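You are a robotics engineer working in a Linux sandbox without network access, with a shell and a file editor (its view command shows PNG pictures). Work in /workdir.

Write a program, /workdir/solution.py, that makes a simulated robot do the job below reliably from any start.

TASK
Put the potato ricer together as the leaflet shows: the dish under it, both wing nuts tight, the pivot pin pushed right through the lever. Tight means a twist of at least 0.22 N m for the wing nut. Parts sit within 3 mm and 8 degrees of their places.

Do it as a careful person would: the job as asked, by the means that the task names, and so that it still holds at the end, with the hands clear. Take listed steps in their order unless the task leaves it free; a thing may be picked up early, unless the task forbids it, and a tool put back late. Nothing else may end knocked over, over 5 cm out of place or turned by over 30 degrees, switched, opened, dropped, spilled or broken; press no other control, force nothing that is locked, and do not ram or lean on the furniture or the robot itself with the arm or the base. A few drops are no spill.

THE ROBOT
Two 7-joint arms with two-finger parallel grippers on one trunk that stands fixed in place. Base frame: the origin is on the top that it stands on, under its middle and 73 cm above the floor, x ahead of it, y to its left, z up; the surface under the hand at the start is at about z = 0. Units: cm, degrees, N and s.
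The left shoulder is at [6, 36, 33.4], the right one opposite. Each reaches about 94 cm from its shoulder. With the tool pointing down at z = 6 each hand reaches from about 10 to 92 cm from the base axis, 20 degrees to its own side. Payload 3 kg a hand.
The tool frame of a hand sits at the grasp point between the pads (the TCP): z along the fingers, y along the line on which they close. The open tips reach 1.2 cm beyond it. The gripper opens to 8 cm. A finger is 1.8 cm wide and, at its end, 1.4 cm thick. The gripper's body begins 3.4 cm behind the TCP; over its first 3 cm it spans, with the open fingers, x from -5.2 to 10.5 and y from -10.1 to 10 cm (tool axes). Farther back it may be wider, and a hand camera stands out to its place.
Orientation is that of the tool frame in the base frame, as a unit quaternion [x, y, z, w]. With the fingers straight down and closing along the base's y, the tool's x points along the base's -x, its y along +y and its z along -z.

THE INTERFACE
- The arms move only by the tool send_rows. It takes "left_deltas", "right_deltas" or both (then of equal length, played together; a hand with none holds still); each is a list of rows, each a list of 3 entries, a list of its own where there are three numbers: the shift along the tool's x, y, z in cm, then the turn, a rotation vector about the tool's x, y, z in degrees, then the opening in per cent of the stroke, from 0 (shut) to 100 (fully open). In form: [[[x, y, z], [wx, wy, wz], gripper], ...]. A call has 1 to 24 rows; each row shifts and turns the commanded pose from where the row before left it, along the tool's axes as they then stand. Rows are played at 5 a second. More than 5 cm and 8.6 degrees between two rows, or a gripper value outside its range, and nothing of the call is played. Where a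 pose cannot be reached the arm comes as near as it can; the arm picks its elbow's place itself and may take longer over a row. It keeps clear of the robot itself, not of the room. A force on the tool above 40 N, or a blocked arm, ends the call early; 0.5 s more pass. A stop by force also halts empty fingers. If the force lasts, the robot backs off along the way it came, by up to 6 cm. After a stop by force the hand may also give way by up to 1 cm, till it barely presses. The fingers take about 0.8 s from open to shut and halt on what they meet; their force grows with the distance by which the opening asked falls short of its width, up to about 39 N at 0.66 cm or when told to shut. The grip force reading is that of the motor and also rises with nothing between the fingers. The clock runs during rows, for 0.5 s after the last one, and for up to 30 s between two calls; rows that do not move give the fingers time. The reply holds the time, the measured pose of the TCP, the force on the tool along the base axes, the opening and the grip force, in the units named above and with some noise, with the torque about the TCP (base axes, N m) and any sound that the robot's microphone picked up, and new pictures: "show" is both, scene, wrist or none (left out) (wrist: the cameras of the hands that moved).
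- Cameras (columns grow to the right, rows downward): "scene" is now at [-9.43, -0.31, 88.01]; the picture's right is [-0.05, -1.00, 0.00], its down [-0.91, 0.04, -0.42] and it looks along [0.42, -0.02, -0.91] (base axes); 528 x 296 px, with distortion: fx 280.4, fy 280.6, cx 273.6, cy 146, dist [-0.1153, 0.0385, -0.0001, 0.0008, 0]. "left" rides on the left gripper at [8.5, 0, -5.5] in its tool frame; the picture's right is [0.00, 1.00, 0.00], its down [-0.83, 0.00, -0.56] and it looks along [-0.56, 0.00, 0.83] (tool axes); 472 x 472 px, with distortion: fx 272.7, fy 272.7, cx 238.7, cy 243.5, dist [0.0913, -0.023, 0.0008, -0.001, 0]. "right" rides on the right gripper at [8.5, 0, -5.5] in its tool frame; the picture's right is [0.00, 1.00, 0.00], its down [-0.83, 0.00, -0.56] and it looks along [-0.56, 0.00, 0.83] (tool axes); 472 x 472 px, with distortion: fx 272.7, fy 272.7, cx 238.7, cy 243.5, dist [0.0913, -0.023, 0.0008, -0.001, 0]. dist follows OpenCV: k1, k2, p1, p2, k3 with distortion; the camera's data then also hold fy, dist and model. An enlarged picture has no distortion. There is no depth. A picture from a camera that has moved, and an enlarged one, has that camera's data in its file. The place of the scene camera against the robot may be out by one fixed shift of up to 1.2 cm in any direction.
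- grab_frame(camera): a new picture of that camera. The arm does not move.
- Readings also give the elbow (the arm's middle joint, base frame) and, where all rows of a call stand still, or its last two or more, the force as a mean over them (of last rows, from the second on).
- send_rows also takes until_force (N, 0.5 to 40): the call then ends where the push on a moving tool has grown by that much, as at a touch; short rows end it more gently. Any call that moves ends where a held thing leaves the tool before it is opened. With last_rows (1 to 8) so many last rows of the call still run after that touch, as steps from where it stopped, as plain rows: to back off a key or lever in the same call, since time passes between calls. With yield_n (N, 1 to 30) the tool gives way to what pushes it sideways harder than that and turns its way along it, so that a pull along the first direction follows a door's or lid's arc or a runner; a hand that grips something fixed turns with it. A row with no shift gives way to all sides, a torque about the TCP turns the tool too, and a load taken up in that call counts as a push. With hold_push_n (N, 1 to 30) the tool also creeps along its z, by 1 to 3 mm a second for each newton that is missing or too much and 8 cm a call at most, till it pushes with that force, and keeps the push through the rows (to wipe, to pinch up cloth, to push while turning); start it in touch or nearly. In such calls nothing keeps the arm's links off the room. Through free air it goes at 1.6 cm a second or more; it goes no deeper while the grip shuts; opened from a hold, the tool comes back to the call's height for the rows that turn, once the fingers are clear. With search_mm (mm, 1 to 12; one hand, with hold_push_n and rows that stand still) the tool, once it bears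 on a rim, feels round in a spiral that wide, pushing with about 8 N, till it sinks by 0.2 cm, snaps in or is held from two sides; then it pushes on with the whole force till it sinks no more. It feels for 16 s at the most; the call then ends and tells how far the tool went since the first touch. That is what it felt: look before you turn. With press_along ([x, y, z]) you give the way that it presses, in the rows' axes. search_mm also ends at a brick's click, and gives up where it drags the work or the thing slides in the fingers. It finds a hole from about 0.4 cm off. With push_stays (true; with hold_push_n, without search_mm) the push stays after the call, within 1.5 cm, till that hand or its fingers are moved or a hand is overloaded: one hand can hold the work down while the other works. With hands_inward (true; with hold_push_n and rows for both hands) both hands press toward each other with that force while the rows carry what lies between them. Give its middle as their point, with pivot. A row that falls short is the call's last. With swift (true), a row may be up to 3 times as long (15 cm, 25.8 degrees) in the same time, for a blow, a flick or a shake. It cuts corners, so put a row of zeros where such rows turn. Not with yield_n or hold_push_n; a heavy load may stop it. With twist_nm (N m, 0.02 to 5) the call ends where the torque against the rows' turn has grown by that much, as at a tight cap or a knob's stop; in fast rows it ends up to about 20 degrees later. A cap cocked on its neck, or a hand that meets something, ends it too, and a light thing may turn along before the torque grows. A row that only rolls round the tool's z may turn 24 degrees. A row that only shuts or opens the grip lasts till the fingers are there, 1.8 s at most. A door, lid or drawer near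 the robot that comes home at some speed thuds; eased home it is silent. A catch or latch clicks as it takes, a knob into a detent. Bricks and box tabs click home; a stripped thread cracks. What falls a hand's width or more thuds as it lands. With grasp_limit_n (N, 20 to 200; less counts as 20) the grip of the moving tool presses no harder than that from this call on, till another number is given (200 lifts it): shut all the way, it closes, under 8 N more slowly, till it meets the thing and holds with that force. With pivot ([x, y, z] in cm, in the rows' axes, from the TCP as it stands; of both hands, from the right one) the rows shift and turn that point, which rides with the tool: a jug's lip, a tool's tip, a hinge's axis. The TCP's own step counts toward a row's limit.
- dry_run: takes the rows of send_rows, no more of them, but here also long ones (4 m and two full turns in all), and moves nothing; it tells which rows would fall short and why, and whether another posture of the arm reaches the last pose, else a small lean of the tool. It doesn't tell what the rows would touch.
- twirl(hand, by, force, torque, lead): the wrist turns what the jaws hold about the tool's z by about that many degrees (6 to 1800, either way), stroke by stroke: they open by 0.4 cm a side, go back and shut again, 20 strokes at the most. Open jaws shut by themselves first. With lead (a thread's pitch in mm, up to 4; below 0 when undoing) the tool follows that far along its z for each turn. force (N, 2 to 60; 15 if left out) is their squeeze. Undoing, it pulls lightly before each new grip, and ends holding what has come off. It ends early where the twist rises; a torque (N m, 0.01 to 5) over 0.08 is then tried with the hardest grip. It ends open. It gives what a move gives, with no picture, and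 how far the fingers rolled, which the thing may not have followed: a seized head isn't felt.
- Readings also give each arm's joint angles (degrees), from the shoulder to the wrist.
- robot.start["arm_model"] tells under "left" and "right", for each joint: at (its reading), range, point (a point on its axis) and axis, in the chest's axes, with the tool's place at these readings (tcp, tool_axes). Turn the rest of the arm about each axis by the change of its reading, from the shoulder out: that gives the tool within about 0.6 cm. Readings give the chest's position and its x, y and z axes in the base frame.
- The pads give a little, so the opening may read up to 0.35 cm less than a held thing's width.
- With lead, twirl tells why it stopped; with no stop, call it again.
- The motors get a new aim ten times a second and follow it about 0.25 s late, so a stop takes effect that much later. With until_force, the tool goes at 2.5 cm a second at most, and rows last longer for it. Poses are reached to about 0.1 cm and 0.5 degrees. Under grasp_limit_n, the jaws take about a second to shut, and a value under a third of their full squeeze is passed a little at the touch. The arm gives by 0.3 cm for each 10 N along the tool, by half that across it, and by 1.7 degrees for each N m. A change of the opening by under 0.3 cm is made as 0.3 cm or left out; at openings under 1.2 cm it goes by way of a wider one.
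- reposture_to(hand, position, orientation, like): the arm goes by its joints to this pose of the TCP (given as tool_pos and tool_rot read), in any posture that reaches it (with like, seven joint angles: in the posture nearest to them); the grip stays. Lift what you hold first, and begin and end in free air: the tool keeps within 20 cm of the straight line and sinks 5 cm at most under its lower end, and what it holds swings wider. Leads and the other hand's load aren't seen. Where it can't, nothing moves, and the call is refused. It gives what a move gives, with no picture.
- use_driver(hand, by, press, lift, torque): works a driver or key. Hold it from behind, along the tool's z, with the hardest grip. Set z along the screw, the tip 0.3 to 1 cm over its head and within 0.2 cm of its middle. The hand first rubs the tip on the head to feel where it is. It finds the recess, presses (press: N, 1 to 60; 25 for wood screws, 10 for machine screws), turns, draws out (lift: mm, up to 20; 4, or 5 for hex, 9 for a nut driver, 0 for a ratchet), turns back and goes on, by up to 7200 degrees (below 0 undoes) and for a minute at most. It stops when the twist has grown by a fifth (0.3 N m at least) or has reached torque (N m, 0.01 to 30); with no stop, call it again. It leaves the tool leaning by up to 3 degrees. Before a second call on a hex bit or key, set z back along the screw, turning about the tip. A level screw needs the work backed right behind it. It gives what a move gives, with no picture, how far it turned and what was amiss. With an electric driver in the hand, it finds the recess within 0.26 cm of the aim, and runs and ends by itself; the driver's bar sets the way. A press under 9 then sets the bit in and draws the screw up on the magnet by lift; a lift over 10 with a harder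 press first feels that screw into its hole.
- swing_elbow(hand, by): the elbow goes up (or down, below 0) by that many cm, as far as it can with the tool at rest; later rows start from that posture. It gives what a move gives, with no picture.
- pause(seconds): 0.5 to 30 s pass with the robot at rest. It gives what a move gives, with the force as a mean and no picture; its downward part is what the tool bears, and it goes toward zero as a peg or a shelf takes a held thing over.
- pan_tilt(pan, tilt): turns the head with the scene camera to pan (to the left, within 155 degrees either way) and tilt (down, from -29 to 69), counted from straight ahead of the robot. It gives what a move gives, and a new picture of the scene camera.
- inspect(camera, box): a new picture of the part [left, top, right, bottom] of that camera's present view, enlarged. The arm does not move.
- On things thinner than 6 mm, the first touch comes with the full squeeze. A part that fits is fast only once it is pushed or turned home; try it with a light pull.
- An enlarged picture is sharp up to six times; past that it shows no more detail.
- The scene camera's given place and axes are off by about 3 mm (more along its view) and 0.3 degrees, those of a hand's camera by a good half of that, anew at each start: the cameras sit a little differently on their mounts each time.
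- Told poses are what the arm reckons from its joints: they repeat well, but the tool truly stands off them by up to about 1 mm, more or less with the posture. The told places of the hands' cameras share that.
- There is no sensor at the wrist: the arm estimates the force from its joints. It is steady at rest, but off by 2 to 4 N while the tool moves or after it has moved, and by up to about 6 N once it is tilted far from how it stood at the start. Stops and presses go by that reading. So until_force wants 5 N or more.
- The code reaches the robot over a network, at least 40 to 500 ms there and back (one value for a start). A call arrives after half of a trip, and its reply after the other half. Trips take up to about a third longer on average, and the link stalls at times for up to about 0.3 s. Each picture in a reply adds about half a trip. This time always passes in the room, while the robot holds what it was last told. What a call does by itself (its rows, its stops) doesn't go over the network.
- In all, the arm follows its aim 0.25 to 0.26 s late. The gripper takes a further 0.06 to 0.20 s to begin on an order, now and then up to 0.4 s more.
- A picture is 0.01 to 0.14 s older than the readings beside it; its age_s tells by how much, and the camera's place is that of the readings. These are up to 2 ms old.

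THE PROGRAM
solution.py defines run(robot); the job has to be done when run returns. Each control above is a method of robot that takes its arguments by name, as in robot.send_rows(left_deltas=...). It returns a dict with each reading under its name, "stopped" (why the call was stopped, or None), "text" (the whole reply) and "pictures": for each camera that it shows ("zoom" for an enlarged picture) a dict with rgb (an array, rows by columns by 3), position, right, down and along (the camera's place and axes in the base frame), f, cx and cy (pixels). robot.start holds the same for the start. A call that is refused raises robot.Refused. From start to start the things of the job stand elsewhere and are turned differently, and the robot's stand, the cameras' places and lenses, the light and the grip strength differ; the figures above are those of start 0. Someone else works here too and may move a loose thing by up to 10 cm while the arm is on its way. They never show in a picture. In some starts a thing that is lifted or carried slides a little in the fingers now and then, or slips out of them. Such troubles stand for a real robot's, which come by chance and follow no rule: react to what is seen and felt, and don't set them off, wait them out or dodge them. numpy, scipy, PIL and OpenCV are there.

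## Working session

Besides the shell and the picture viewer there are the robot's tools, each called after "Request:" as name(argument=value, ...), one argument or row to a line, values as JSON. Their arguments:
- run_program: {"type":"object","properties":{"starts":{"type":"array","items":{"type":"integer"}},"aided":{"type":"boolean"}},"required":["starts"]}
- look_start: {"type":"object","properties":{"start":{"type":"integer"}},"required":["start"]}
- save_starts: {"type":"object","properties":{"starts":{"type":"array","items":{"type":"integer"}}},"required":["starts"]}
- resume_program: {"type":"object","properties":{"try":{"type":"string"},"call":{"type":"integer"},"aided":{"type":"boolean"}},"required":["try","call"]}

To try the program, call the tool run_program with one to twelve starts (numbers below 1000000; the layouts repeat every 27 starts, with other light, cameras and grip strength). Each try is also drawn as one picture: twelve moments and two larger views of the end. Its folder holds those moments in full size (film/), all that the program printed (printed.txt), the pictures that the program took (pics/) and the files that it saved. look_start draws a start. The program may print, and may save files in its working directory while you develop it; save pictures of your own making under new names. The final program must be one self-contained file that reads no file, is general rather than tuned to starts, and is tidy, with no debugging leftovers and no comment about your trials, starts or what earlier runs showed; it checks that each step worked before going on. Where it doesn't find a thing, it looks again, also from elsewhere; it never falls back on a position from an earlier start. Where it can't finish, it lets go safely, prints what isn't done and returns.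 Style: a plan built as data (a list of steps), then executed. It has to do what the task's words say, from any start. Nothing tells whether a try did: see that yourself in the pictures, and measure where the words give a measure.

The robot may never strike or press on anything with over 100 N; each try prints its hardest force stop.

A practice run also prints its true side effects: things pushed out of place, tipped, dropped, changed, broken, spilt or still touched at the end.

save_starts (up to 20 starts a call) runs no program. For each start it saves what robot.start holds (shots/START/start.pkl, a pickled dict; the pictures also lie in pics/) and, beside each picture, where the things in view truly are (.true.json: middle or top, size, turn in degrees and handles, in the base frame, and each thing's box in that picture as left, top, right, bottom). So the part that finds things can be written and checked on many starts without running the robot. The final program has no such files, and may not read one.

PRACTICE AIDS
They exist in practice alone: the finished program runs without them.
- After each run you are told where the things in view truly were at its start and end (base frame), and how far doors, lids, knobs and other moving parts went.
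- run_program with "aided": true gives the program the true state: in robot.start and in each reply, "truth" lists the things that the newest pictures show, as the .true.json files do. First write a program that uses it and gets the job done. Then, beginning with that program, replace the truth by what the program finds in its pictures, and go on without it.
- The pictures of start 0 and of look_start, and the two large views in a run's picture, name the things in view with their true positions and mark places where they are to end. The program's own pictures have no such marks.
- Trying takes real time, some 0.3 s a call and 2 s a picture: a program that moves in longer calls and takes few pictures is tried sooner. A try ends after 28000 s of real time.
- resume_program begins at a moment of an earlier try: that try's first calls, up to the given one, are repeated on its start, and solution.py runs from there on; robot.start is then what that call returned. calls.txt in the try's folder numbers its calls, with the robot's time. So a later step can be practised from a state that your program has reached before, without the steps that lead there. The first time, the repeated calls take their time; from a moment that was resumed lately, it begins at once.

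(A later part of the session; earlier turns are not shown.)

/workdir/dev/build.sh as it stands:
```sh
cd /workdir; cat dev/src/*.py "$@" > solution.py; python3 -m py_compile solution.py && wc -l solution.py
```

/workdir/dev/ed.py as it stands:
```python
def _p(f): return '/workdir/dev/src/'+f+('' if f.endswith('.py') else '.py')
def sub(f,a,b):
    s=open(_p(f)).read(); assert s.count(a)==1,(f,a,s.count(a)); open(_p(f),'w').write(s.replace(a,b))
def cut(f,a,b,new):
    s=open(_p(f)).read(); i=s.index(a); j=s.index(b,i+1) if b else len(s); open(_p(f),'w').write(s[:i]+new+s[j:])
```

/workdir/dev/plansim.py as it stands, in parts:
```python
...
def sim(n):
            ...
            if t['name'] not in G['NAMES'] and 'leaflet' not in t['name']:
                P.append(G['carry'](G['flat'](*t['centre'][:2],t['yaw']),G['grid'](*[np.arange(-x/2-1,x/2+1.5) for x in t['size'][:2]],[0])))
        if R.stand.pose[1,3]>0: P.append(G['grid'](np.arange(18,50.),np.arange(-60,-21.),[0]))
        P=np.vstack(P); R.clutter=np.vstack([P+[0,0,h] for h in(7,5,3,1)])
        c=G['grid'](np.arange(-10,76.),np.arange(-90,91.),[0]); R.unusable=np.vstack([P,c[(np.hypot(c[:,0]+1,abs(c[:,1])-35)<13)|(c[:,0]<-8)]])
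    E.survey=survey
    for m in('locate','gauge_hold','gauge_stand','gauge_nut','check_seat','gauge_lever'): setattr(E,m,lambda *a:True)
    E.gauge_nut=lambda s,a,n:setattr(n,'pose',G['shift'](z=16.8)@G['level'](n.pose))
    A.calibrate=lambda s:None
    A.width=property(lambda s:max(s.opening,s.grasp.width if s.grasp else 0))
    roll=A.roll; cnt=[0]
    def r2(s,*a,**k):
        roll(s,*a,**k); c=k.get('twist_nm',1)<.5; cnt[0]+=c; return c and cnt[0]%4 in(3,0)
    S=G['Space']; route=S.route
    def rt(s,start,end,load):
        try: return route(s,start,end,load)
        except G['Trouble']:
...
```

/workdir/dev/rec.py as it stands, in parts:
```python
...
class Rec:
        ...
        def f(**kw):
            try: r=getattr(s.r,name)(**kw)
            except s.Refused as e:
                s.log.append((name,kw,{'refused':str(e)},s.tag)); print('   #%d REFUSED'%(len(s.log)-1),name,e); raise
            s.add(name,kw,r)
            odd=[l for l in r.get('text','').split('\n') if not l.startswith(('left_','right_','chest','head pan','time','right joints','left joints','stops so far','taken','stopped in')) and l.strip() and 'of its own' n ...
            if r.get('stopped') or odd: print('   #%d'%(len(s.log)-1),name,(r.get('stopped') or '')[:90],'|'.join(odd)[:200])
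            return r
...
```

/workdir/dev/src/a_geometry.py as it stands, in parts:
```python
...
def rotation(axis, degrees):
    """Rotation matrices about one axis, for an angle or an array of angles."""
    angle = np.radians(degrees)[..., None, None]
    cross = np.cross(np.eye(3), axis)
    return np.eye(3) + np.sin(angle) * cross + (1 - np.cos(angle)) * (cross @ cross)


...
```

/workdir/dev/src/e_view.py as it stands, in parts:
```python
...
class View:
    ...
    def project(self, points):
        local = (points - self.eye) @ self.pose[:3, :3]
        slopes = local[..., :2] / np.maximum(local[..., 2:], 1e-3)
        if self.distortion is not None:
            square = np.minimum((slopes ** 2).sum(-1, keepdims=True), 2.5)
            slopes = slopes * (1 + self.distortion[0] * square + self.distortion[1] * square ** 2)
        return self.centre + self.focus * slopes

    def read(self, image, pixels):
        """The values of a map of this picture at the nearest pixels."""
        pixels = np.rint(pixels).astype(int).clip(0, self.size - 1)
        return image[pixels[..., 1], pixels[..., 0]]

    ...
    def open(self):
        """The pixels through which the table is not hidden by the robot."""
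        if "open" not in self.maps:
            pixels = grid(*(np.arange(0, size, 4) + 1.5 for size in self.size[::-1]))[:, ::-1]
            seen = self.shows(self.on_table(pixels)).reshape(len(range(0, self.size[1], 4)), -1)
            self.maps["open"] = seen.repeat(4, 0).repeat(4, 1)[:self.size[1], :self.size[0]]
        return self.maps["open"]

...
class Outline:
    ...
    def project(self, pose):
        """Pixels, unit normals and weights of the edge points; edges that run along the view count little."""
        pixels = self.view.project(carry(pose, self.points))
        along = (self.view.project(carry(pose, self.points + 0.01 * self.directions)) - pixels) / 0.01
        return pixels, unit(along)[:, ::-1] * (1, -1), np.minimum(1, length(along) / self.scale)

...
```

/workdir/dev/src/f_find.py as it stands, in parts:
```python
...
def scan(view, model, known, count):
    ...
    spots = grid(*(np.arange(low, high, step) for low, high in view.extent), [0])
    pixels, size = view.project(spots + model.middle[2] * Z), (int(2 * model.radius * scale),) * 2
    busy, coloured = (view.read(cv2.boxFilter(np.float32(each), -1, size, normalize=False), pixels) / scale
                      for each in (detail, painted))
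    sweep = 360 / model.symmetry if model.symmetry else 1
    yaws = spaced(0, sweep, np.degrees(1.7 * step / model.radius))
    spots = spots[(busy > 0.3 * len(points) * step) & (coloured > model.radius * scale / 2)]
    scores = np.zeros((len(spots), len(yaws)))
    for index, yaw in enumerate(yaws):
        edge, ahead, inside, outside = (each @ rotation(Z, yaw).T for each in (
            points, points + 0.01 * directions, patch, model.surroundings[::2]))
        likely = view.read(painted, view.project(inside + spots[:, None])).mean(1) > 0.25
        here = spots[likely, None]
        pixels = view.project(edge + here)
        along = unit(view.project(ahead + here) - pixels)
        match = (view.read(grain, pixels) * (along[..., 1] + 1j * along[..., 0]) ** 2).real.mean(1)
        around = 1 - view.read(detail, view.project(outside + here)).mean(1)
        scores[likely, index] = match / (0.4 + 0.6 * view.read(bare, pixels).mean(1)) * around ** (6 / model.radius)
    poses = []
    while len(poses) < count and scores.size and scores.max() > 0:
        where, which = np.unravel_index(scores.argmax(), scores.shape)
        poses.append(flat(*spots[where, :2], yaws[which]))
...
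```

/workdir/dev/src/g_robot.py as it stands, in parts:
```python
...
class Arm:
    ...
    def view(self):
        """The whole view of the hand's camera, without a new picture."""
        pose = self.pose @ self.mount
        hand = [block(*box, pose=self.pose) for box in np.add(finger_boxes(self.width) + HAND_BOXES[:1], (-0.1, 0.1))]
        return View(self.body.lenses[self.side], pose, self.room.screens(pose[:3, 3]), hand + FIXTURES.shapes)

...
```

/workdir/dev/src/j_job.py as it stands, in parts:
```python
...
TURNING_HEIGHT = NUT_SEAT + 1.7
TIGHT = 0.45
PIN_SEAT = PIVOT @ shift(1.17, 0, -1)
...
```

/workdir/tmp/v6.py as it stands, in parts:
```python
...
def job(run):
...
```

```bash
cd /workdir; grep -il crack runs/030_start14/*.txt; sed -i 's/^TIGHT = 0.45/TIGHT = 0.75/' dev/src/j_job.py; sed -i "s/    A.calibrate=lambda s:None/    A.calibrate=lambda s:None; G['PINNED_WIDTH']=2.0/" dev/plansim.py; sleep 420; grep -v "pivot pin home" tmp/plansim.txt | tail -n +15; bash dev/build.sh dev/rec.py
```

```text
14 cpu 56 sim 564 site 9.6 [30.22  1.32] -88 ['plunger', 'lever'] levL4 levL9 pluR4 pluR9 disL38/2 spaL15/8 spaL22/8 craL9 sieL18 barL8/2 pluL7 briR13/2 nutR21/8 nutL13/2 levR23 pinNinf pinL18/12 pinL24/12 pinR15/2
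15 cpu 112 sim 755 site 16.8 [25.48  0.05] -90 ['plunger', 'bridge', 'lever'] levL4 levL11 briR5 briR34/2 pluR6 pluL11/2 disL29/2 spaL17/8 spaL22/8 craL12 sieL17 barL9/2 pluL8/2 briL29/4 nutL32/10 nutL11 levR21 pinL30/8
16 cpu 90 sim 610 site 8.8 [ 28.51 -10.53] -87 [] disL14 spaR11/2 spaR18/8 craL10 sieL13 barL7 pluL11/2 briL31/6 nutL36/2 nutR39/10 levR33/24 pinR34/2
17 cpu 65 sim 2548 site 15.3 [30.17  0.02] -120 ['dish', 'cradle', 'nut'] nutR17/10 nutR22/10 craL7/3 craL12/3 disL4 disR12/2 disR13 spaR10/2 spaR14/2 craL11 sieL20/2 barL8 pluL13/2 briR83/25 nutR15/2
    While trying to tighten the first wing nut: the wing nut does not get tight.
    While trying to tighten the first wing nut: the wing nut does not get tight.
    While trying to tighten the first wing nut: the wing nut does not get tight.
    While trying to tighten the first wing nut: the wing nut does not get tight.
    While trying to tighten the first wing nut: the wing nut does not get tight.
    While trying to tighten the first wing nut: the wing nut does not get tight.
    While trying to tighten the first wing nut: the wing nut does not get tight.
    While trying to tighten the first wing nut: the wing nut does not get tight.
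    Not done: tighten the first wing nut; put on the second wing nut; tighten the second wing nut; lay the lever in the bridge; line up the eye of the lev
18 cpu 55 sim 307 site 9.0 [25.53  0.29] -94 ['dish'] disR5 disR10 disL12 spaR12 spaR20/2 craR10 sieL19 barL8 pluL12/2 briR85/25 nutNinf nutNinf nutNinf nutNinf nutNinf nutNinf nutNinf nutNinf nutNinf nutNinf nutNinf nutNinf nutNinf nutNinf nutNinf nutNinf nutNinf nutNinf nutNinf nutNinf nutNinf nutNinf nutNinf nutNinf nutNinf nutNinf nutNinf nutNinf nutNinf nutNinf nutNinf nutNinf nutNinf nutNinf nutNinf nutNinf nutNinf nutNinf nutNinf nutNinf nutNinf nutNinf nutNinf nutNinf nutNinf nutNinf nutNinf nutNinf nutNinf nutNinf nutNinf nutNinf nutNinf nutNinf nutNinf nutNinf nutNinf nutNinf nutNinf nutNinf nutNinf nutNinf nutNinf nutNinf
    While trying to put on the first wing nut: no hand can get at the nut.
    While trying to put on the first wing nut: no hand can get at the nut.
    While trying to put on the first wing nut: no hand can get at the nut.
    While trying to put on the first wing nut: no hand can get at the nut.
    While trying to put on the first wing nut: no hand can get at the nut.
    While trying to put on the first wing nut: no hand can get at the nut.
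    While trying to put on the first wing nut: no hand can get at the nut.
    While trying to put on the first wing nut: no hand can get at the nut.
    Not done: put on the first wing nut; tighten the first wing nut; put on the second wing nut; tighten the second wing nut; lay the lever in the bridge;
19 cpu 54 sim 2504 site 5.2 [27.98  0.32] -105 ['cradle'] craL4 craL7 disR19 spaR11/2 spaR14/2 craL10 sieR21 barR8/2 pluR8/2 briL42/2 nutR14
    While trying to tighten the first wing nut: the wing nut does not get tight.
    While trying to tighten the first wing nut: the wing nut does not get tight.
    While trying to tighten the first wing nut: the wing nut does not get tight.
    While trying to tighten the first wing nut: the wing nut does not get tight.
    While trying to tighten the first wing nut: the wing nut does not get tight.
    While trying to tighten the first wing nut: the wing nut does not get tight.
    While trying to tighten the first wing nut: the wing nut does not get tight.
    While trying to tighten the first wing nut: the wing nut does not get tight.
    Not done: tighten the first wing nut; put on the second wing nut; tighten the second wing nut; lay the lever in the bridge; line up the eye of the lev
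20 cpu 66 sim 2561 site 18.3 [28.33 -1.13] -79 ['plunger', 'bridge', 'lever', 'pin'] levL5 levL10 pinR16/10 pinR21/10 pluR2 pluR5 briR7/2 briR36/4 disL27/2 spaL17/8 spaL13/2 craL18 sieL24 barR11 pluR9/2 briL18/2 nutR12
    While trying to tighten the first wing nut: the wing nut does not get tight.
    While trying to tighten the first wing nut: the wing nut does not get tight.
    While trying to tighten the first wing nut: the wing nut does not get tight.
    While trying to tighten the first wing nut: the wing nut does not get tight.
    While trying to tighten the first wing nut: the wing nut does not get tight.
    While trying to tighten the first wing nut: the wing nut does not get tight.
    While trying to tighten the first wing nut: the wing nut does not get tight.
    While trying to tighten the first wing nut: the wing nut does not get tight.
    Not done: tighten the first wing nut; put on the second wing nut; tighten the second wing nut; lay the lever in the bridge; line up the eye of the lev
21 cpu 72 sim 2581 site 14.8 [29.52  0.5 ] -118 ['dish', 'spacer', 'cradle'] craL4 craL8 spaL6/2 spaL11/2 disL7/2 disR13 disR12 spaR10/2 spaL14/2 craL8 sieL20/2 barL7 pluL12/2 briNinf briR78/22 briNinf briNinf briNinf briNinf briR88/22 briR12 nutR24/2
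    While trying to tighten the first wing nut: the wing nut does not get tight.
    While trying to tighten the first wing nut: the wing nut does not get tight.
    While trying to tighten the first wing nut: the wing nut does not get tight.
    While trying to tighten the first wing nut: the wing nut does not get tight.
    While trying to tighten the first wing nut: the wing nut does not get tight.
    While trying to tighten the first wing nut: the wing nut does not get tight.
    While trying to tighten the first wing nut: the wing nut does not get tight.
    While trying to tighten the first wing nut: the wing nut does not get tight.
    Not done: tighten the first wing nut; put on the second wing nut; tighten the second wing nut; lay the lever in the bridge; line up the eye of the lev
22 cpu 61 sim 2537 site 10.2 [28.97  1.41] -104 ['dish', 'cradle'] craL5 craR11 disL5 disL9 disL13 spaR13/2 spaL20/8 craR11 sieL16 barL10 pluR17/8 briR59/25 nutL43
    While trying to tighten the first wing nut: the wing nut does not get tight.
    While trying to tighten the first wing nut: the wing nut does not get tight.
    While trying to tighten the first wing nut: the wing nut does not get tight.
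    While trying to tighten the first wing nut: the wing nut does not get tight.
    While trying to tighten the first wing nut: the wing nut does not get tight.
    While trying to tighten the first wing nut: the wing nut does not get tight.
    While trying to tighten the first wing nut: the wing nut does not get tight.
    While trying to tighten the first wing nut: the wing nut does not get tight.
    Not done: tighten the first wing nut; put on the second wing nut; tighten the second wing nut; lay the lever in the bridge; line up the eye of the lev
23 cpu 57 sim 2536 site 10.6 [27.72  0.56] -97 ['cradle', 'nut'] nutR15/10 nutR20/10 craL4 craR8/2 disL24 spaR15/2 spaL14/2 craL10 sieL14 barL10 pluR22/8 briR60/25 nutL15/8
    While trying to tighten the first wing nut: the wing nut does not get tight.
    While trying to tighten the first wing nut: the wing nut does not get tight.
    While trying to tighten the first wing nut: the wing nut does not get tight.
    While trying to tighten the first wing nut: the wing nut does not get tight.
    While trying to tighten the first wing nut: the wing nut does not get tight.
    While trying to tighten the first wing nut: the wing nut does not get tight.
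    While trying to tighten the first wing nut: the wing nut does not get tight.
    While trying to tighten the first wing nut: the wing nut does not get tight.
    Not done: tighten the first wing nut; put on the second wing nut; tighten the second wing nut; lay the lever in the bridge; line up the eye of the lev
24 cpu 62 sim 2557 site 15.4 [26.33 -0.5 ] -88 ['bridge', 'lever', 'pin'] levR13/8 levR23/8 pinR15/10 pinR20/10 briR5/2 briR31/2 disL24/2 spaL45/18 spaL18/8 craL10 sieL19 barL10/2 pluL6/2 briL20/7 nutR20/2
    While trying to tighten the first wing nut: the wing nut does not get tight.
    While trying to tighten the first wing nut: the wing nut does not get tight.
    While trying to tighten the first wing nut: the wing nut does not get tight.
    While trying to tighten the first wing nut: the wing nut does not get tight.
    While trying to tighten the first wing nut: the wing nut does not get tight.
    While trying to tighten the first wing nut: the wing nut does not get tight.
    While trying to tighten the first wing nut: the wing nut does not get tight.
    While trying to tighten the first wing nut: the wing nut does not get tight.
    Not done: tighten the first wing nut; put on the second wing nut; tighten the second wing nut; lay the lever in the bridge; line up the eye of the lev
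25 cpu 62 sim 2540 site 14.7 [30.24  0.01] -81 ['plunger', 'bridge', 'lever'] levL5 levL11 briR6 briR37/2 pluR4 pluR8 disL25/2 spaL15/8 spaL24/8 craL14 sieL17 barL9/2 pluL6 briL17/2 nutL19/8
    While trying to tighten the first wing nut: the wing nut does not get tight.
    While trying to tighten the first wing nut: the wing nut does not get tight.
    While trying to tighten the first wing nut: the wing nut does not get tight.
    While trying to tighten the first wing nut: the wing nut does not get tight.
    While trying to tighten the first wing nut: the wing nut does not get tight.
    While trying to tighten the first wing nut: the wing nut does not get tight.
    While trying to tighten the first wing nut: the wing nut does not get tight.
    While trying to tighten the first wing nut: the wing nut does not get tight.
    Not done: tighten the first wing nut; put on the second wing nut; tighten the second wing nut; lay the lever in the bridge; line up the eye of the lev
26 cpu 83 sim 2527 site 6.9 [26.39  0.33] -93 ['dish'] disR6/2 disR12/2 disL11 spaR14/2 spaR22/2 craNinf craR12/8 craL17/8 craR15 sieR18 barR9/2 pluL13/2 briL44/2 nutR13/2
    While trying to tighten the first wing nut: the wing nut does not get tight.
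    While trying to tighten the first wing nut: the wing nut does not get tight.
    While trying to tighten the first wing nut: the wing nut does not get tight.
    While trying to tighten the first wing nut: the wing nut does not get tight.
    While trying to tighten the first wing nut: the wing nut does not get tight.
    While trying to tighten the first wing nut: the wing nut does not get tight.
    While trying to tighten the first wing nut: the wing nut does not get tight.
    While trying to tighten the first wing nut: the wing nut does not get tight.
    Not done: tighten the first wing nut; put on the second wing nut; tighten the second wing nut; lay the lever in the bridge; line up the eye of the lev
2213 solution.py
```

Request:
run_program(
  starts=[54,76,61,63,65,66],
  aided=true,
)

```text
start 54: the program ran to its end; ended at 977 s after 496 calls; force stops 0; side effects: none; picture: runs/031_start54/film.png
truly, at the start (base frame, cm): ricer stand middle [26.8, -16.4, 9.2], turned -37.0 degrees; mash dish middle [15.9, -2.1, 2.2], turned -45.0 degrees; spacer tube middle [4.1, 7.5, 2.8], turned -63.0 degrees; spacer tube middle [13.2, 9.7, 2.8], turned -33.0 degrees; ricer cradle middle [24.3, 13.8, 0.5], turned -34.0 degrees; ricing sieve middle [34.8, 0.4, 1.0], turned -61.0 degrees; ricer barrel middle [45.5, -5.1, 3.0], turned -43.0 degrees; ricer plunger middle [55.5, -16.3, 5.5], turned -49.0 degrees; ricer bridge middle [42.5, -31.4, 2.4], turned -57.0 degrees; ricer lever middle [62.2, -38.8, 0.9], turned -66.0 degrees; pivot pin middle [51.5, -24.0, 1.0], turned -54.0 degrees; wing nut middle [5.0, 13.8, 1.0], turned -20.0 degrees; wing nut middle [63.8, -19.3, 1.0], turned -51.0 degrees; ricer leaflet middle [59.2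, 4.9, 13.3], turned -44.0 degrees; green lid knob middle [64.4, -52.3, 1.7], turned -135.0 degrees; green name board middle [69.3, -65.7, 3.2], turned -45.0 degrees
truly, at the end (base frame, cm): ricer stand middle [26.8, -16.4, 9.2], turned -37.0 degrees; mash dish middle [26.8, -16.4, 3.7], turned -4.0 degrees; spacer tube middle [32.4, -20.7, 4.3], turned -88.0 degrees; spacer tube middle [21.2, -12.2, 4.3], turned -37.0 degrees; ricer cradle middle [26.8, -16.4, 7.5], turned -37.0 degrees; ricing sieve middle [26.8, -16.4, 8.4], turned -39.0 degrees; ricer barrel middle [26.8, -16.5, 10.7], turned -60.0 degrees; ricer plunger middle [26.7, -16.4, 13.2], turned -107.0 degrees; ricer bridge middle [27.0, -16.2, 18.2], turned -37.0 degrees; ricer lever middle [24.4, -19.7, 19.5], turned -36.0 degrees; pivot pin middle [30.7, -13.2, 19.4], turned -37.0 degrees; wing nut middle [21.2, -12.2, 17.8], turned 88.0 degrees; wing nut middle [32.4, -20.6, 17.8], turned -73.0 degrees
The potato ricer is put together.

start 76: the program ran to its end; ended at 984 s after 574 calls; force stops 0; side effects: none; picture: runs/031_start76/film.png
truly, at the start (base frame, cm): ricer stand middle [21.2, -31.6, 9.2], turned -95.0 degrees; mash dish middle [20.1, -11.1, 2.2], turned -87.0 degrees; spacer tube middle [10.2, -2.1, 2.8], turned -81.0 degrees; spacer tube middle [19.1, 2.8, 2.8], turned -71.0 degrees; ricer cradle middle [32.6, -5.6, 0.5], turned -91.0 degrees; ricing sieve middle [36.2, -23.3, 1.0], turned -111.0 degrees; ricer barrel middle [35.8, -37.2, 3.0], turned -107.0 degrees; ricer plunger middle [34.6, -50.2, 5.5], turned -60.0 degrees; pivot pin middle [32.0, -62.6, 1.0], turned -122.0 degrees; wing nut middle [13.5, 3.3, 1.0], turned -127.0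 degrees; wing nut middle [51.0, -50.9, 1.0], turned -105.0 degrees; ricer leaflet middle [55.5, -23.2, 13.3], turned -91.0 degrees
truly, at the end (base frame, cm): ricer stand middle [29.5, 1.2, 9.2], turned -104.0 degrees; mash dish middle [29.7, 1.2, 3.7], turned 28.0 degrees; spacer tube middle [27.8, -5.6, 4.3], turned -81.0 degrees; spacer tube middle [31.1, 8.0, 4.3], turned -96.0 degrees; ricer cradle middle [29.5, 1.1, 7.5], turned 76.0 degrees; ricing sieve middle [29.6, 1.0, 8.4], turned 8.0 degrees; ricer barrel middle [29.6, 1.1, 10.7], turned 170.0 degrees; ricer plunger middle [29.5, 1.1, 13.2], turned -2.0 degrees; ricer bridge middle [29.7, 1.1, 18.2], turned -104.0 degrees; ricer lever middle [25.5, 2.0, 19.5], turned -103.0 degrees; pivot pin middle [34.0, -1.2, 19.4], turned -104.0 degrees; wing nut middle [31.1, 8.0, 17.8], turned 36.0 degrees; wing nut middle [27.8, -5.6, 17.8], turned 42.0 degrees
While trying to put the sieve in the cradle: the sieve slipped out of the left hand.
The potato ricer is put together.

start 61: the program did not end by itself; ended at 50 s after 62 calls; force stops 0; side effects: none; picture: runs/031_start61/film.png
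truly, at the start (base frame, cm): ricer stand middle [23.7, -15.9, 9.2], turned -93.0 degrees; mash dish middle [17.0, 2.1, 2.2], turned -79.0 degrees; spacer tube middle [22.1, 11.1, 2.8], turned -106.0 degrees; spacer tube middle [30.3, 13.9, 2.8], turned -76.0 degrees; ricer cradle middle [41.2, 8.2, 0.5], turned -83.0 degrees; ricing sieve middle [38.6, -9.0, 1.0], turned -99.0 degrees; ricer barrel middle [40.4, -22.7, 3.0], turned -99.0 degrees; ricer plunger middle [42.1, -32.5, 5.5], turned -102.0 degrees; ricer bridge middle [24.9, -36.2, 2.4], turned -87.0 degrees; ricer lever middle [34.3, -55.9, 0.9], turned -58.0 degrees; pivot pin middle [39.1, -43.2, 1.0], turned -121.0 degrees; wing nut middle [34.8, 23.7, 1.0], turned -79.0 degrees; wing nut middle [49.2, -44.1, 1.0], turned -97.0 degrees; ricer leaflet middle [59.6, -6.9, 13.3], turned -89.0 degrees; short vented board middle [41.5, -80.5, 3.2], turned -90.0 degrees; short vented board middle [37.5, -80.5, 3.2], turned -90.0 degrees
truly, at the end (base frame, cm): ricer stand middle [23.7, -15.9, 9.2], turned -93.0 degrees; mash dish middle [17.0, 2.1, 2.2], turned -79.0 degrees; spacer tube middle [22.1, 11.1, 2.8], turned -106.0 degrees; spacer tube middle [30.3, 13.9, 2.8], turned -76.0 degrees; ricer cradle middle [41.2, 8.2, 0.5], turned -83.0 degrees; ricing sieve middle [38.6, -9.0, 1.0], turned -99.0 degrees; ricer barrel middle [40.4, -22.7, 3.0], turned -99.0 degrees; ricer plunger middle [42.1, -32.5, 5.5], turned -102.0 degrees; ricer bridge middle [24.9, -36.2, 2.4], turned -87.0 degrees; ricer lever middle [34.3, -55.9, 0.9], turned -58.0 degrees; pivot pin middle [39.1, -43.2, 1.0], turned -121.0 degrees; wing nut middle [34.8, 23.7, 1.0], turned -79.0 degrees; wing nut middle [49.2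, -44.1, 1.0], turned -97.0 degrees; green lid knob middle [23.5, -67.5, 1.7], turned -180.0 degrees; short vented board middle [33.5, -80.5, 3.2], turned -90.0 degrees; short vented board middle [37.5, -80.5, 3.2], turned -90.0 degrees

start 63: the program did not end by itself; ended at 42 s after 62 calls; force stops 0; side effects: none; picture: runs/031_start63/film.png
truly, at the start (base frame, cm): ricer stand middle [22.2, -21.0, 9.2], turned -79.0 degrees; mash dish middle [16.4, -2.3, 2.2], turned -73.0 degrees; spacer tube middle [21.0, 9.1, 2.8], turned -62.0 degrees; spacer tube middle [25.4, 12.8, 2.8], turned -92.0 degrees; ricer cradle middle [39.7, 0.6, 0.5], turned -98.0 degrees; ricing sieve middle [42.2, -14.5, 1.0], turned -86.0 degrees; ricer barrel middle [43.4, -27.5, 3.0], turned -94.0 degrees; ricer plunger middle [41.2, -37.0, 5.5], turned -77.0 degrees; ricer bridge middle [24.3, -44.3, 2.4], turned -79.0 degrees; ricer lever middle [24.9, -58.9, 0.9], turned -88.0 degrees; pivot pin middle [38.0, -49.8, 1.0], turned -79.0 degrees; wing nut middle [24.8, 18.2, 1.0], turned -66.0 degrees; wing nut middle [38.6, -56.5, 1.0], turned -47.0 degrees; ricer leaflet middle [60.1, -26.8, 13.3], turned -90.0 degrees; green lid knob middle [23.5, -72.5, 1.7], turned -180.0 degrees
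truly, at the end (base frame, cm): ricer stand middle [22.2, -21.0, 9.2], turned -79.0 degrees; mash dish middle [16.4, -2.3, 2.2], turned -73.0 degrees; spacer tube middle [21.0, 9.1, 2.8], turned -62.0 degrees; spacer tube middle [25.4, 12.8, 2.8], turned -92.0 degrees; ricer cradle middle [39.7, 0.6, 0.5], turned -98.0 degrees; ricing sieve middle [42.2, -14.5, 1.0], turned -86.0 degrees; ricer barrel middle [43.4, -27.5, 3.0], turned -94.0 degrees; ricer plunger middle [41.2, -37.0, 5.5], turned -77.0 degrees; ricer bridge middle [24.3, -44.3, 2.4], turned -79.0 degrees; ricer lever middle [24.9, -58.9, 0.9], turned -88.0 degrees; pivot pin middle [38.0, -49.8, 1.0], turned -79.0 degrees; wing nut middle [24.8, 18.2, 1.0], turned -66.0 degrees; wing nut middle [38.6, -56.5, 1.0], turned -47.0 degrees; green lid knob middle [23.5, -72.5, 1.7], turned -180.0 degrees; ricer leaflet middle [60.1, -26.8, 13.3], turned -90.0 degrees; short vented board middle [33.5, -85.5, 3.2], turned -90.0 degrees

start 65: the program ran to its end; ended at 724 s after 423 calls; force stops 0; side effects: none; picture: runs/031_start65/film.png
truly, at the start (base frame, cm): ricer stand middle [30.4, 32.9, 9.2], turned -88.0 degrees; mash dish middle [15.7, 48.0, 2.2], turned -80.0 degrees; spacer tube middle [15.0, 66.3, 2.8], turned -86.0 degrees; spacer tube middle [28.7, 67.9, 2.8], turned -102.0 degrees; ricer cradle middle [39.3, 54.5, 0.5], turned -73.0 degrees; ricing sieve middle [43.0, 38.0, 1.0], turned -100.0 degrees; ricer barrel middle [42.6, 26.3, 3.0], turned -98.0 degrees; ricer plunger middle [40.5, 13.9, 5.5], turned -103.0 degrees; ricer bridge middle [14.6, 15.2, 2.4], turned -93.0 degrees; ricer lever middle [25.3, -3.3, 0.9], turned -121.0 degrees;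 pivot pin middle [30.3, 15.9, 1.0], turned -84.0 degrees; wing nut middle [16.2, 73.6, 1.0], turned -69.0 degrees; wing nut middle [48.0, 3.3, 1.0], turned -50.0 degrees; ricer leaflet middle [59.3, 30.6, 13.3], turned -89.0 degrees; five-ring tube holder middle [-23.2, 96.1, 0.8], turned 90.0 degrees
truly, at the end (base frame, cm): ricer stand middle [26.8, 1.3, 9.2], turned -95.0 degrees; mash dish middle [26.9, 1.3, 3.7], turned -58.0 degrees; spacer tube middle [26.2, -5.7, 4.3], turned -175.0 degrees; spacer tube middle [27.4, 8.2, 4.3], turned 142.0 degrees; ricer cradle middle [26.9, 1.2, 7.5], turned -95.0 degrees; ricing sieve middle [26.9, 1.3, 8.4], turned -176.0 degrees; ricer barrel middle [26.9, 1.2, 10.7], turned -156.0 degrees; ricer plunger middle [26.8, 1.2, 13.2], turned -138.0 degrees; ricer bridge middle [27.0, 1.3, 18.2], turned -95.0 degrees; ricer lever middle [46.1, -16.0, 0.9], turned 104.0 degrees; pivot pin middle [42.0, -4.1, 1.0], turned 50.0 degrees; wing nut middle [26.1, -4.1, 18.4], turned 95.0 degrees; wing nut middle [27.5, 8.2, 17.8], turned -130.0 degrees
While trying to slip on the first spacer: the spacer slipped out of the left hand.
While trying to put on the second wing nut: the nut does not sit in its place.
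While trying to put on the second wing nut: no hand can get at the nut.
While trying to put on the second wing nut: no hand can get at the nut.
While trying to put on the second wing nut: no hand can get at the nut.
While trying to put on the second wing nut: no hand can get at the nut.
While trying to put on the second wing nut: no hand can get at the nut.
While trying to put on the second wing nut: no hand can get at the nut.
While trying to put on the second wing nut: no hand can get at the nut.
Not done: put on the second wing nut; tighten the second wing nut; lay the lever in the bridge; line up the eye of the lever; put the pivot pin in; press the pivot pin home; take the hands away.

start 66: the program ran to its end; ended at 510 s after 284 calls; force stops 0; side effects: none; picture: runs/031_start66/film.png
truly, at the start (base frame, cm): ricer stand middle [23.0, 33.4, 9.2], turned -102.0 degrees; ricer cradle middle [37.5, 57.0, 0.5], turned -94.0 degrees; ricing sieve middle [40.9, 41.1, 1.0], turned -107.0 degrees; ricer barrel middle [41.9, 28.1, 3.0], turned -89.0 degrees; ricer plunger middle [36.4, 15.0, 5.5], turned -105.0 degrees; ricer bridge middle [17.0, 12.3, 2.4], turned -86.0 degrees; ricer lever middle [34.5, -1.6, 0.9], turned -100.0 degrees; pivot pin middle [43.9, 14.9, 1.0], turned -71.0 degrees; wing nut middle [45.5, 5.2, 1.0], turned -60.0 degrees; ricer leaflet middle [57.8, 31.1, 13.3], turned -91.0 degrees
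truly, at the end (base frame, cm): ricer stand middle [25.3, -0.3, 9.2], turned -80.0 degrees; mash dish middle [25.3, -0.3, 3.7], turned -16.0 degrees; spacer tube middle [24.1, 6.6, 4.3], turned 179.0 degrees; spacer tube middle [26.4, -7.2, 4.3], turned 143.0 degrees; ricer cradle middle [25.2, -0.2, 7.5], turned -80.0 degrees; ricing sieve middle [25.2, -0.3, 8.4], turned -168.0 degrees; ricer barrel middle [25.3, -0.3, 10.7], turned -130.0 degrees; ricer plunger middle [25.3, -0.2, 13.2], turned -126.0 degrees; ricer bridge middle [3.7, -17.1, 2.4], turned -131.0 degrees; ricer lever middle [46.1, -10.2, 0.9], turned -146.0 degrees; pivot pin middle [43.9, 14.9, 1.0], turned -71.0 degrees; wing nut middle [45.5, 5.2, 1.0], turned -60.0 degrees
While trying to put the bridge on the posts: no hand can get at the bridge.
While trying to put the bridge on the posts: no hand can get at the bridge.
While trying to put the bridge on the posts: no hand can get at the bridge.
While trying to put the bridge on the posts: no hand can get at the bridge.
While trying to put the bridge on the posts: no hand can get at the bridge.
While trying to put the bridge on the posts: no hand can get at the bridge.
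While trying to put the bridge on the posts: no hand can get at the bridge.
While trying to put the bridge on the posts: no hand can get at the bridge.
Not done: put the bridge on the posts; put on the first wing nut; tighten the first wing nut; put on the second wing nut; tighten the second wing nut; lay the lever in the bridge; line up the eye of the lever; put the pivot pin in; press the pivot pin home; take the hands away.
```

```bash
cd /workdir; free -m; cat /sys/fs/cgroup/memory.max /sys/fs/cgroup/memory.peak /sys/fs/cgroup/memory.events 2>/dev/null; for s in 61 63; do echo == $s; ls runs/031_start$s; cat runs/031_start$s/printed.txt | tail -5; tail -3 runs/031_start$s/calls.txt | cut -c1-200; tail -5 runs/031_start$s/dbg.txt; done
```

```text
               total        used        free      shared  buff/cache   available
Mem:            3984         344        3608          13         255        3640
Swap:              0           0           0
== 61
calls.txt
ckpt0.pkl
ckpt1.pkl
dbg.txt
film
film.png
pics
printed.txt
solution.py
60 49.3 s inspect
61 49.6 s inspect
62 49.9 s inspect
identify bridge 0.54@25,-36/0 0.42@25,-36/0 0.22@25,-36/0
identify cradle 0.66@41,8/0
identify lever 0.42@34,-56/0 0.17@23,-63/0
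identify pin 0.27@39,-43/0 0.26@39,-43/0 0.20@38,-45/0
identify sieve 0.33@38,-9/0
== 63
calls.txt
ckpt0.pkl
ckpt1.pkl
dbg.txt
film
film.png
pics
printed.txt
solution.py
60 41.7 s inspect
61 41.9 s inspect
62 42.1 s inspect
identify dish 0.41@16,-2/0
identify bridge 0.55@24,-44/0 0.44@24,-44/0
identify cradle 0.68@40,0/0
identify lever 0.35@25,-59/0
identify pin 0.25@38,-50/0 0.13@38,-52/0 0.09@39,-51/0
```

```bash
cd /workdir; grep -n -i -E "bridge|^==|site|aside" runs/031_start66/dbg.txt | grep -v "plan bridge None" | cut -c1-170 | head -50; echo; sed -n '/^== 13/,$p' runs/031_start65/dbg.txt | grep -v "plan nut None" | cut -c1-200 | head -50
```

```text
1:== 0 get ready 0.0 #0 cpu 0
4:== 1 find the parts 13.9 #9 cpu 1
8:identify bridge 0.44@17,12/0 0.40@17,12/0
19:== 2 set the stand within reach 41.7 #63 cpu 48
20:site 12.9 [25.38 -0.17] 95 ['bridge', 'lever']
27:aside lever [ 46. -10.]
28:site 8.9 [25.38 -0.17] 95 ['bridge']
29:plan bridge right 7.8 2.0
30:plan bridge right 38.5 2.0
31:   located bridge 0.78 err [ 0.05 -0.08  0.  ] yaw -0.3 tilt 0.0/0 #83 cpu 54
32:grip bridge 2.37 29.3
33:hold bridge [ 0.03 -0.01  0.06  0.01 -0.85 -0.16] 0.72
34:   held bridge 0.72 err [ 0.05 -0.04  0.07] yaw -0.2 tilt 0.6/0 #88 cpu 55
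39:hold bridge [-0.01 -0.    0.03  0.04 -0.47  0.02] 0.74
40:   held bridge 0.74 err [ 0.09 -0.08  0.2 ] yaw 0.5 tilt 0.5/1 #100 cpu 56
42:lower bridge 0.02 [ 0.02 -0.06  0.02] [2.1, -2.0, 0.0] #102 cpu 56
43:aside bridge [  8. -14.]
44:site 4.9 [25.38 -0.17] 95 []
48:== 3 put the dish in its ring 175.0 #117 cpu 59
66:== 4 slip on the first spacer 222.3 #145 cpu 65
82:== 5 slip on the second spacer 258.8 #165 cpu 71
98:== 6 slide the cradle down the posts 300.7 #187 cpu 78
113:== 7 put the sieve in the cradle 348.5 #208 cpu 90
129:== 8 put the barrel in the sieve 381.1 #227 cpu 97
145:== 9 put the plunger in the barrel 415.1 #246 cpu 105
161:== 10 put the bridge on the posts 451.1 #266 cpu 113
162:plan bridge left 30.7 4.0
163:not located bridge 0.09
164:identify bridge 0.38@3,-17/0 0.32@3,-17/0
177:While trying to put the bridge on the posts: no hand can get at the bridge.
190:While trying to put the bridge on the posts: no hand can get at the bridge.
203:While trying to put the bridge on the posts: no hand can get at the bridge.
216:While trying to put the bridge on the posts: no hand can get at the bridge.
229:While trying to put the bridge on the posts: no hand can get at the bridge.
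242:While trying to put the bridge on the posts: no hand can get at the bridge.
255:While trying to put the bridge on the posts: no hand can get at the bridge.
268:While trying to put the bridge on the posts: no hand can get at the bridge.
269:Not done: put the bridge on the posts; put on the first wing nut; tighten the first wing nut; put on the second wing nut; tighten the second wing nut; lay the lever i

== 13 put on the second wing nut 661.6 #385 cpu 136
plan nut left 13.2 0.0
   located nut 0.70 err [ 0.03 -0.09  0.  ] yaw -0.4 tilt 0.0/0 #391 cpu 137
grip nut 1.82 23.1
hold nut [-0.44  0.16  0.36  0.2   0.7   1.35] 0.35
   held nut 0.35 err [-0.3   0.35 -0.3 ] yaw -9.0 tilt 0.7/0 #396 cpu 138
hold nut [-0.22 -0.01  0.19 -0.12 -2.46 -0.39] 0.4
   held nut 0.40 err [ 0.08 -0.85 -0.58] yaw -9.1 tilt 2.9/1 #400 cpu 139
guide post [-0.31  0.7  -0.02 -0.04 -0.02 -0.  ] 0.08
whole [-0.14 -0.09 -0.08  0.05 -0.06 -0.17] 0.62
   #404 send_rows stopped in row 7 (left hand): the force on the tool changed by as much as was asked; the c 
lower nut 0.26 [0.05 0.02 0.26] [0.4, 0.0, 1.1] #404 cpu 140
hold nut [-0.15  0.02  0.11  0.47 -2.26 -0.31] 0.36
   held nut 0.36 err [ 0.04 -1.   -0.58] yaw -9.1 tilt 2.2/1 #405 cpu 141
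seat nut [0.33 0.26 0.28 0.42 0.51 0.01] 0.11
perched nut [ 0.62 -0.58  1.79  0.3   0.5   0.6 ] 0.23
seat nut [-0.11  0.2  -0.05  0.52 -0.96 -0.79] 0.11
perched nut [ 0.98 -0.97  1.22  0.54 -1.45 -1.87] 0.12
While trying to put on the second wing nut: the nut does not sit in its place.
identify nut 0.15@28,-23/90 0.10@19,-22/90 0.06@19,-28/90
While trying to put on the second wing nut: no hand can get at the nut.
While trying to put on the second wing nut: no hand can get at the nut.
While trying to put on the second wing nut: no hand can get at the nut.
While trying to put on the second wing nut: no hand can get at the nut.
While trying to put on the second wing nut: no hand can get at the nut.
While trying to put on the second wing nut: no hand can get at the nut.
While trying to put on the second wing nut: no hand can get at the nut.
Not done: put on the second wing nut; tighten the second wing nut; lay the lever in the bridge; line up the eye of the lever; put the pivot pin in; press the pivot pin home; take the hands away.
```

View /workdir/tmp/a.png

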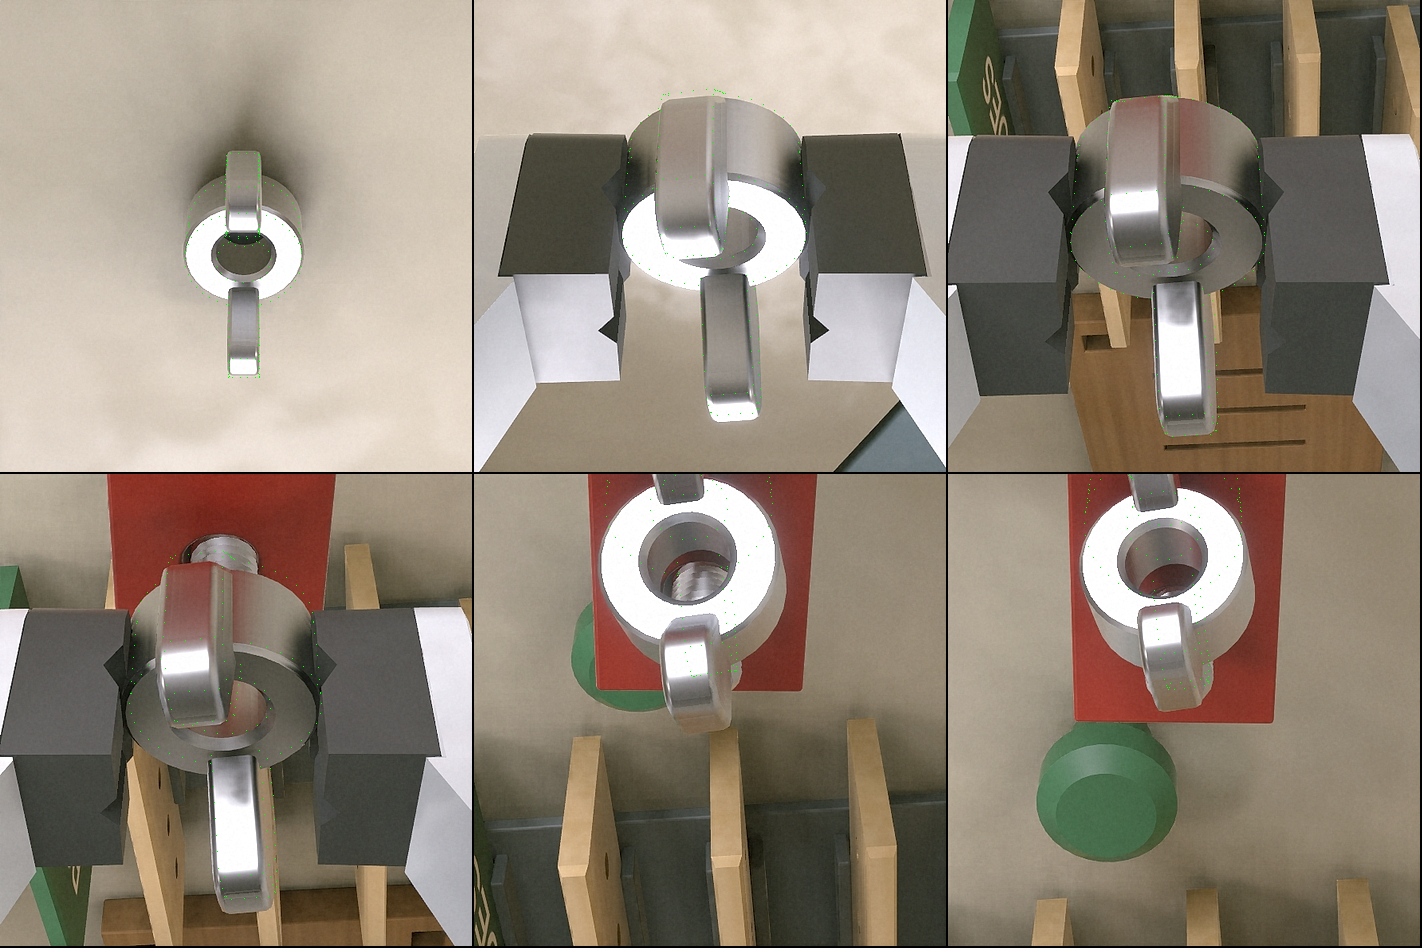

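```bash
cd /workdir; python3 - <<'E'
exec(open('/workdir/dev/ed.py').read())
sub('f_find','''    for index, yaw in enumerate(yaws):
        edge, ahead, inside, outside = (each @ rotation(Z, yaw).T for each in (
            points, points + 0.01 * directions, patch, model.surroundings[::2]))
        likely = view.read(painted, view.project(inside + spots[:, None])).mean(1) > 0.25
        here = spots[likely, None]
''','''    batches = np.array_split(np.arange(len(spots)), 1 + len(spots) // 2000)
    for (index, yaw), batch in itertools.product(enumerate(yaws), batches):
        edge, ahead, inside, outside = (each @ rotation(Z, yaw).T for each in (
            points, points + 0.01 * directions, patch, model.surroundings[::2]))
        likely = batch[view.read(painted, view.project(inside + spots[batch, None])).mean(1) > 0.25]
        here = spots[likely, None]
''')
E
cat > tmp/y3.py <<'E'
import resource,sys
sys.argv=sys.argv[:2]
exec(open('/workdir/tmp/v6.py').read().split("if __name__")[0])
_p=print
run=[os.path.basename(f) for f in glob.glob('/workdir/runs/023_*')+glob.glob('/workdir/runs/018_*') if f.split('start')[1]==sys.argv[1]][0]
import tracemalloc
for n in ('scan','plan_view','chart','specks','confirm'):
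    def wrap(f,n=n):
        def g(*a,**k):
            r0=resource.getrusage(0).ru_maxrss; t=time.time(); r=f(*a,**k); r1=resource.getrusage(0).ru_maxrss; TT[n]=TT.get(n,0)+time.time()-t
            if r1>r0+10000: _p(n,r0//1000,r1//1000)
            return r
        return g
    globals()[n]=wrap(globals()[n])
TT={}
_p(resource.getrusage(0).ru_maxrss//1000); _p(job(run)[0]); _p(resource.getrusage(0).ru_maxrss//1000,TT)
E
ls -d runs/023_*; python3 tmp/y3.py 7; for s in 54 76 65 66; do grep -E "^While|^==" runs/031_start$s/dbg.txt | tail -1; done; grep -n -B6 -A6 "slipped" runs/031_start76/dbg.txt runs/031_start65/dbg.txt | cut -c1-220
```

```text
runs/023_start1
runs/023_start13
runs/023_start17
runs/023_start18
runs/023_start2
runs/023_start21
runs/023_start22
runs/023_start23
runs/023_start24
runs/023_start25
== 19 take the hands away 970.1 #493 cpu 150
== 19 take the hands away 979.6 #572 cpu 183
While trying to put on the second wing nut: no hand can get at the nut.
While trying to put the bridge on the posts: no hand can get at the bridge.
runs/031_start76/dbg.txt-111-   seated cradle 0.78 err [-0.04 -0.02  0.05] yaw -0.1 tilt 0.0/0 #199 cpu 104
runs/031_start76/dbg.txt-112-== 7 put the sieve in the cradle 320.4 #199 cpu 104
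runs/031_start76/dbg.txt-113-plan sieve left 15.3 0.0
runs/031_start76/dbg.txt-114-   located sieve 0.72 err [-0.02 -0.02  0.  ]  tilt 0.0/0 #205 cpu 109
runs/031_start76/dbg.txt-115-grip sieve 0.32 28.7
runs/031_start76/dbg.txt-116-   #209 send_rows stopped in row 5 (left hand): the held thing left the tool; the commanded pose is now the  
runs/031_start76/dbg.txt:117:While trying to put the sieve in the cradle: the sieve slipped out of the left hand.
runs/031_start76/dbg.txt-118-identify sieve 0.35@39,-19/0
runs/031_start76/dbg.txt-119-plan sieve left 17.9 0.0
runs/031_start76/dbg.txt-120-   located sieve 0.84 err [ 0.11 -0.    0.  ]  tilt 0.0/0 #227 cpu 116
runs/031_start76/dbg.txt-121-grip sieve 0.32 28.9
runs/031_start76/dbg.txt-122-hold sieve [ 0.01  0.02  0.04  0.63 -0.27 -0.  ] 0.75
runs/031_start76/dbg.txt-123-   held sieve 0.75 err [0.1  0.04 0.1 ]  tilt 0.9/0 #232 cpu 117
--
runs/031_start65/dbg.txt-59-   seated dish 0.64 err [-0.01  0.14  0.  ]  tilt 0.0/0 #128 cpu 63
runs/031_start65/dbg.txt-60-== 4 slip on the first spacer 211.5 #128 cpu 63
runs/031_start65/dbg.txt-61-plan spacer left 17.9 8.0
runs/031_start65/dbg.txt-62-   located spacer 0.88 err [-0.13 -0.12  0.  ]  tilt 0.0/0 #133 cpu 66
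runs/031_start65/dbg.txt-63-grip spacer 2.27 22.9
runs/031_start65/dbg.txt-64-   #137 send_rows stopped in row 5 (left hand): the held thing left the tool; the commanded pose is now the  
runs/031_start65/dbg.txt:65:While trying to slip on the first spacer: the spacer slipped out of the left hand.
runs/031_start65/dbg.txt-66-plan spacer left 15.0 2.0
runs/031_start65/dbg.txt-67-   located spacer 0.86 err [-0.11 -0.11  0.  ]  tilt 0.0/0 #140 cpu 69
runs/031_start65/dbg.txt-68-grip spacer 2.34 23.0
runs/031_start65/dbg.txt-69-hold spacer [ 0.01 -0.   -0.07  0.48 -0.47  0.32] 0.74
runs/031_start65/dbg.txt-70-   held spacer 0.74 err [-0.04 -0.08  0.09]  tilt 0.6/0 #145 cpu 70
runs/031_start65/dbg.txt-71-hold spacer [ 0.01  0.01 -0.01  0.13 -0.06  0.09] 0.77Traceback (most recent call last):
  File "/workdir/tmp/y3.py", line 5, in <module>
    run=[os.path.basename(f) for f in glob.glob('/workdir/runs/023_*')+glob.glob('/workdir/runs/018_*') if f.split('start')[1]==sys.argv[1]][0]
        ~~~~~~~~~~~~~~~~~~~~~~~~~~~~~~~~~~~~~~~~~~~~~~~~~~~~~~~~~~~~~~~~~~~~~~~~~~~~~~~~~~~~~~~~~~~~~~~~~~~~~~~~~~~~~~~~~~~~~~~~~~~~~~~~~~~~^^^
IndexError: list index out of range
```

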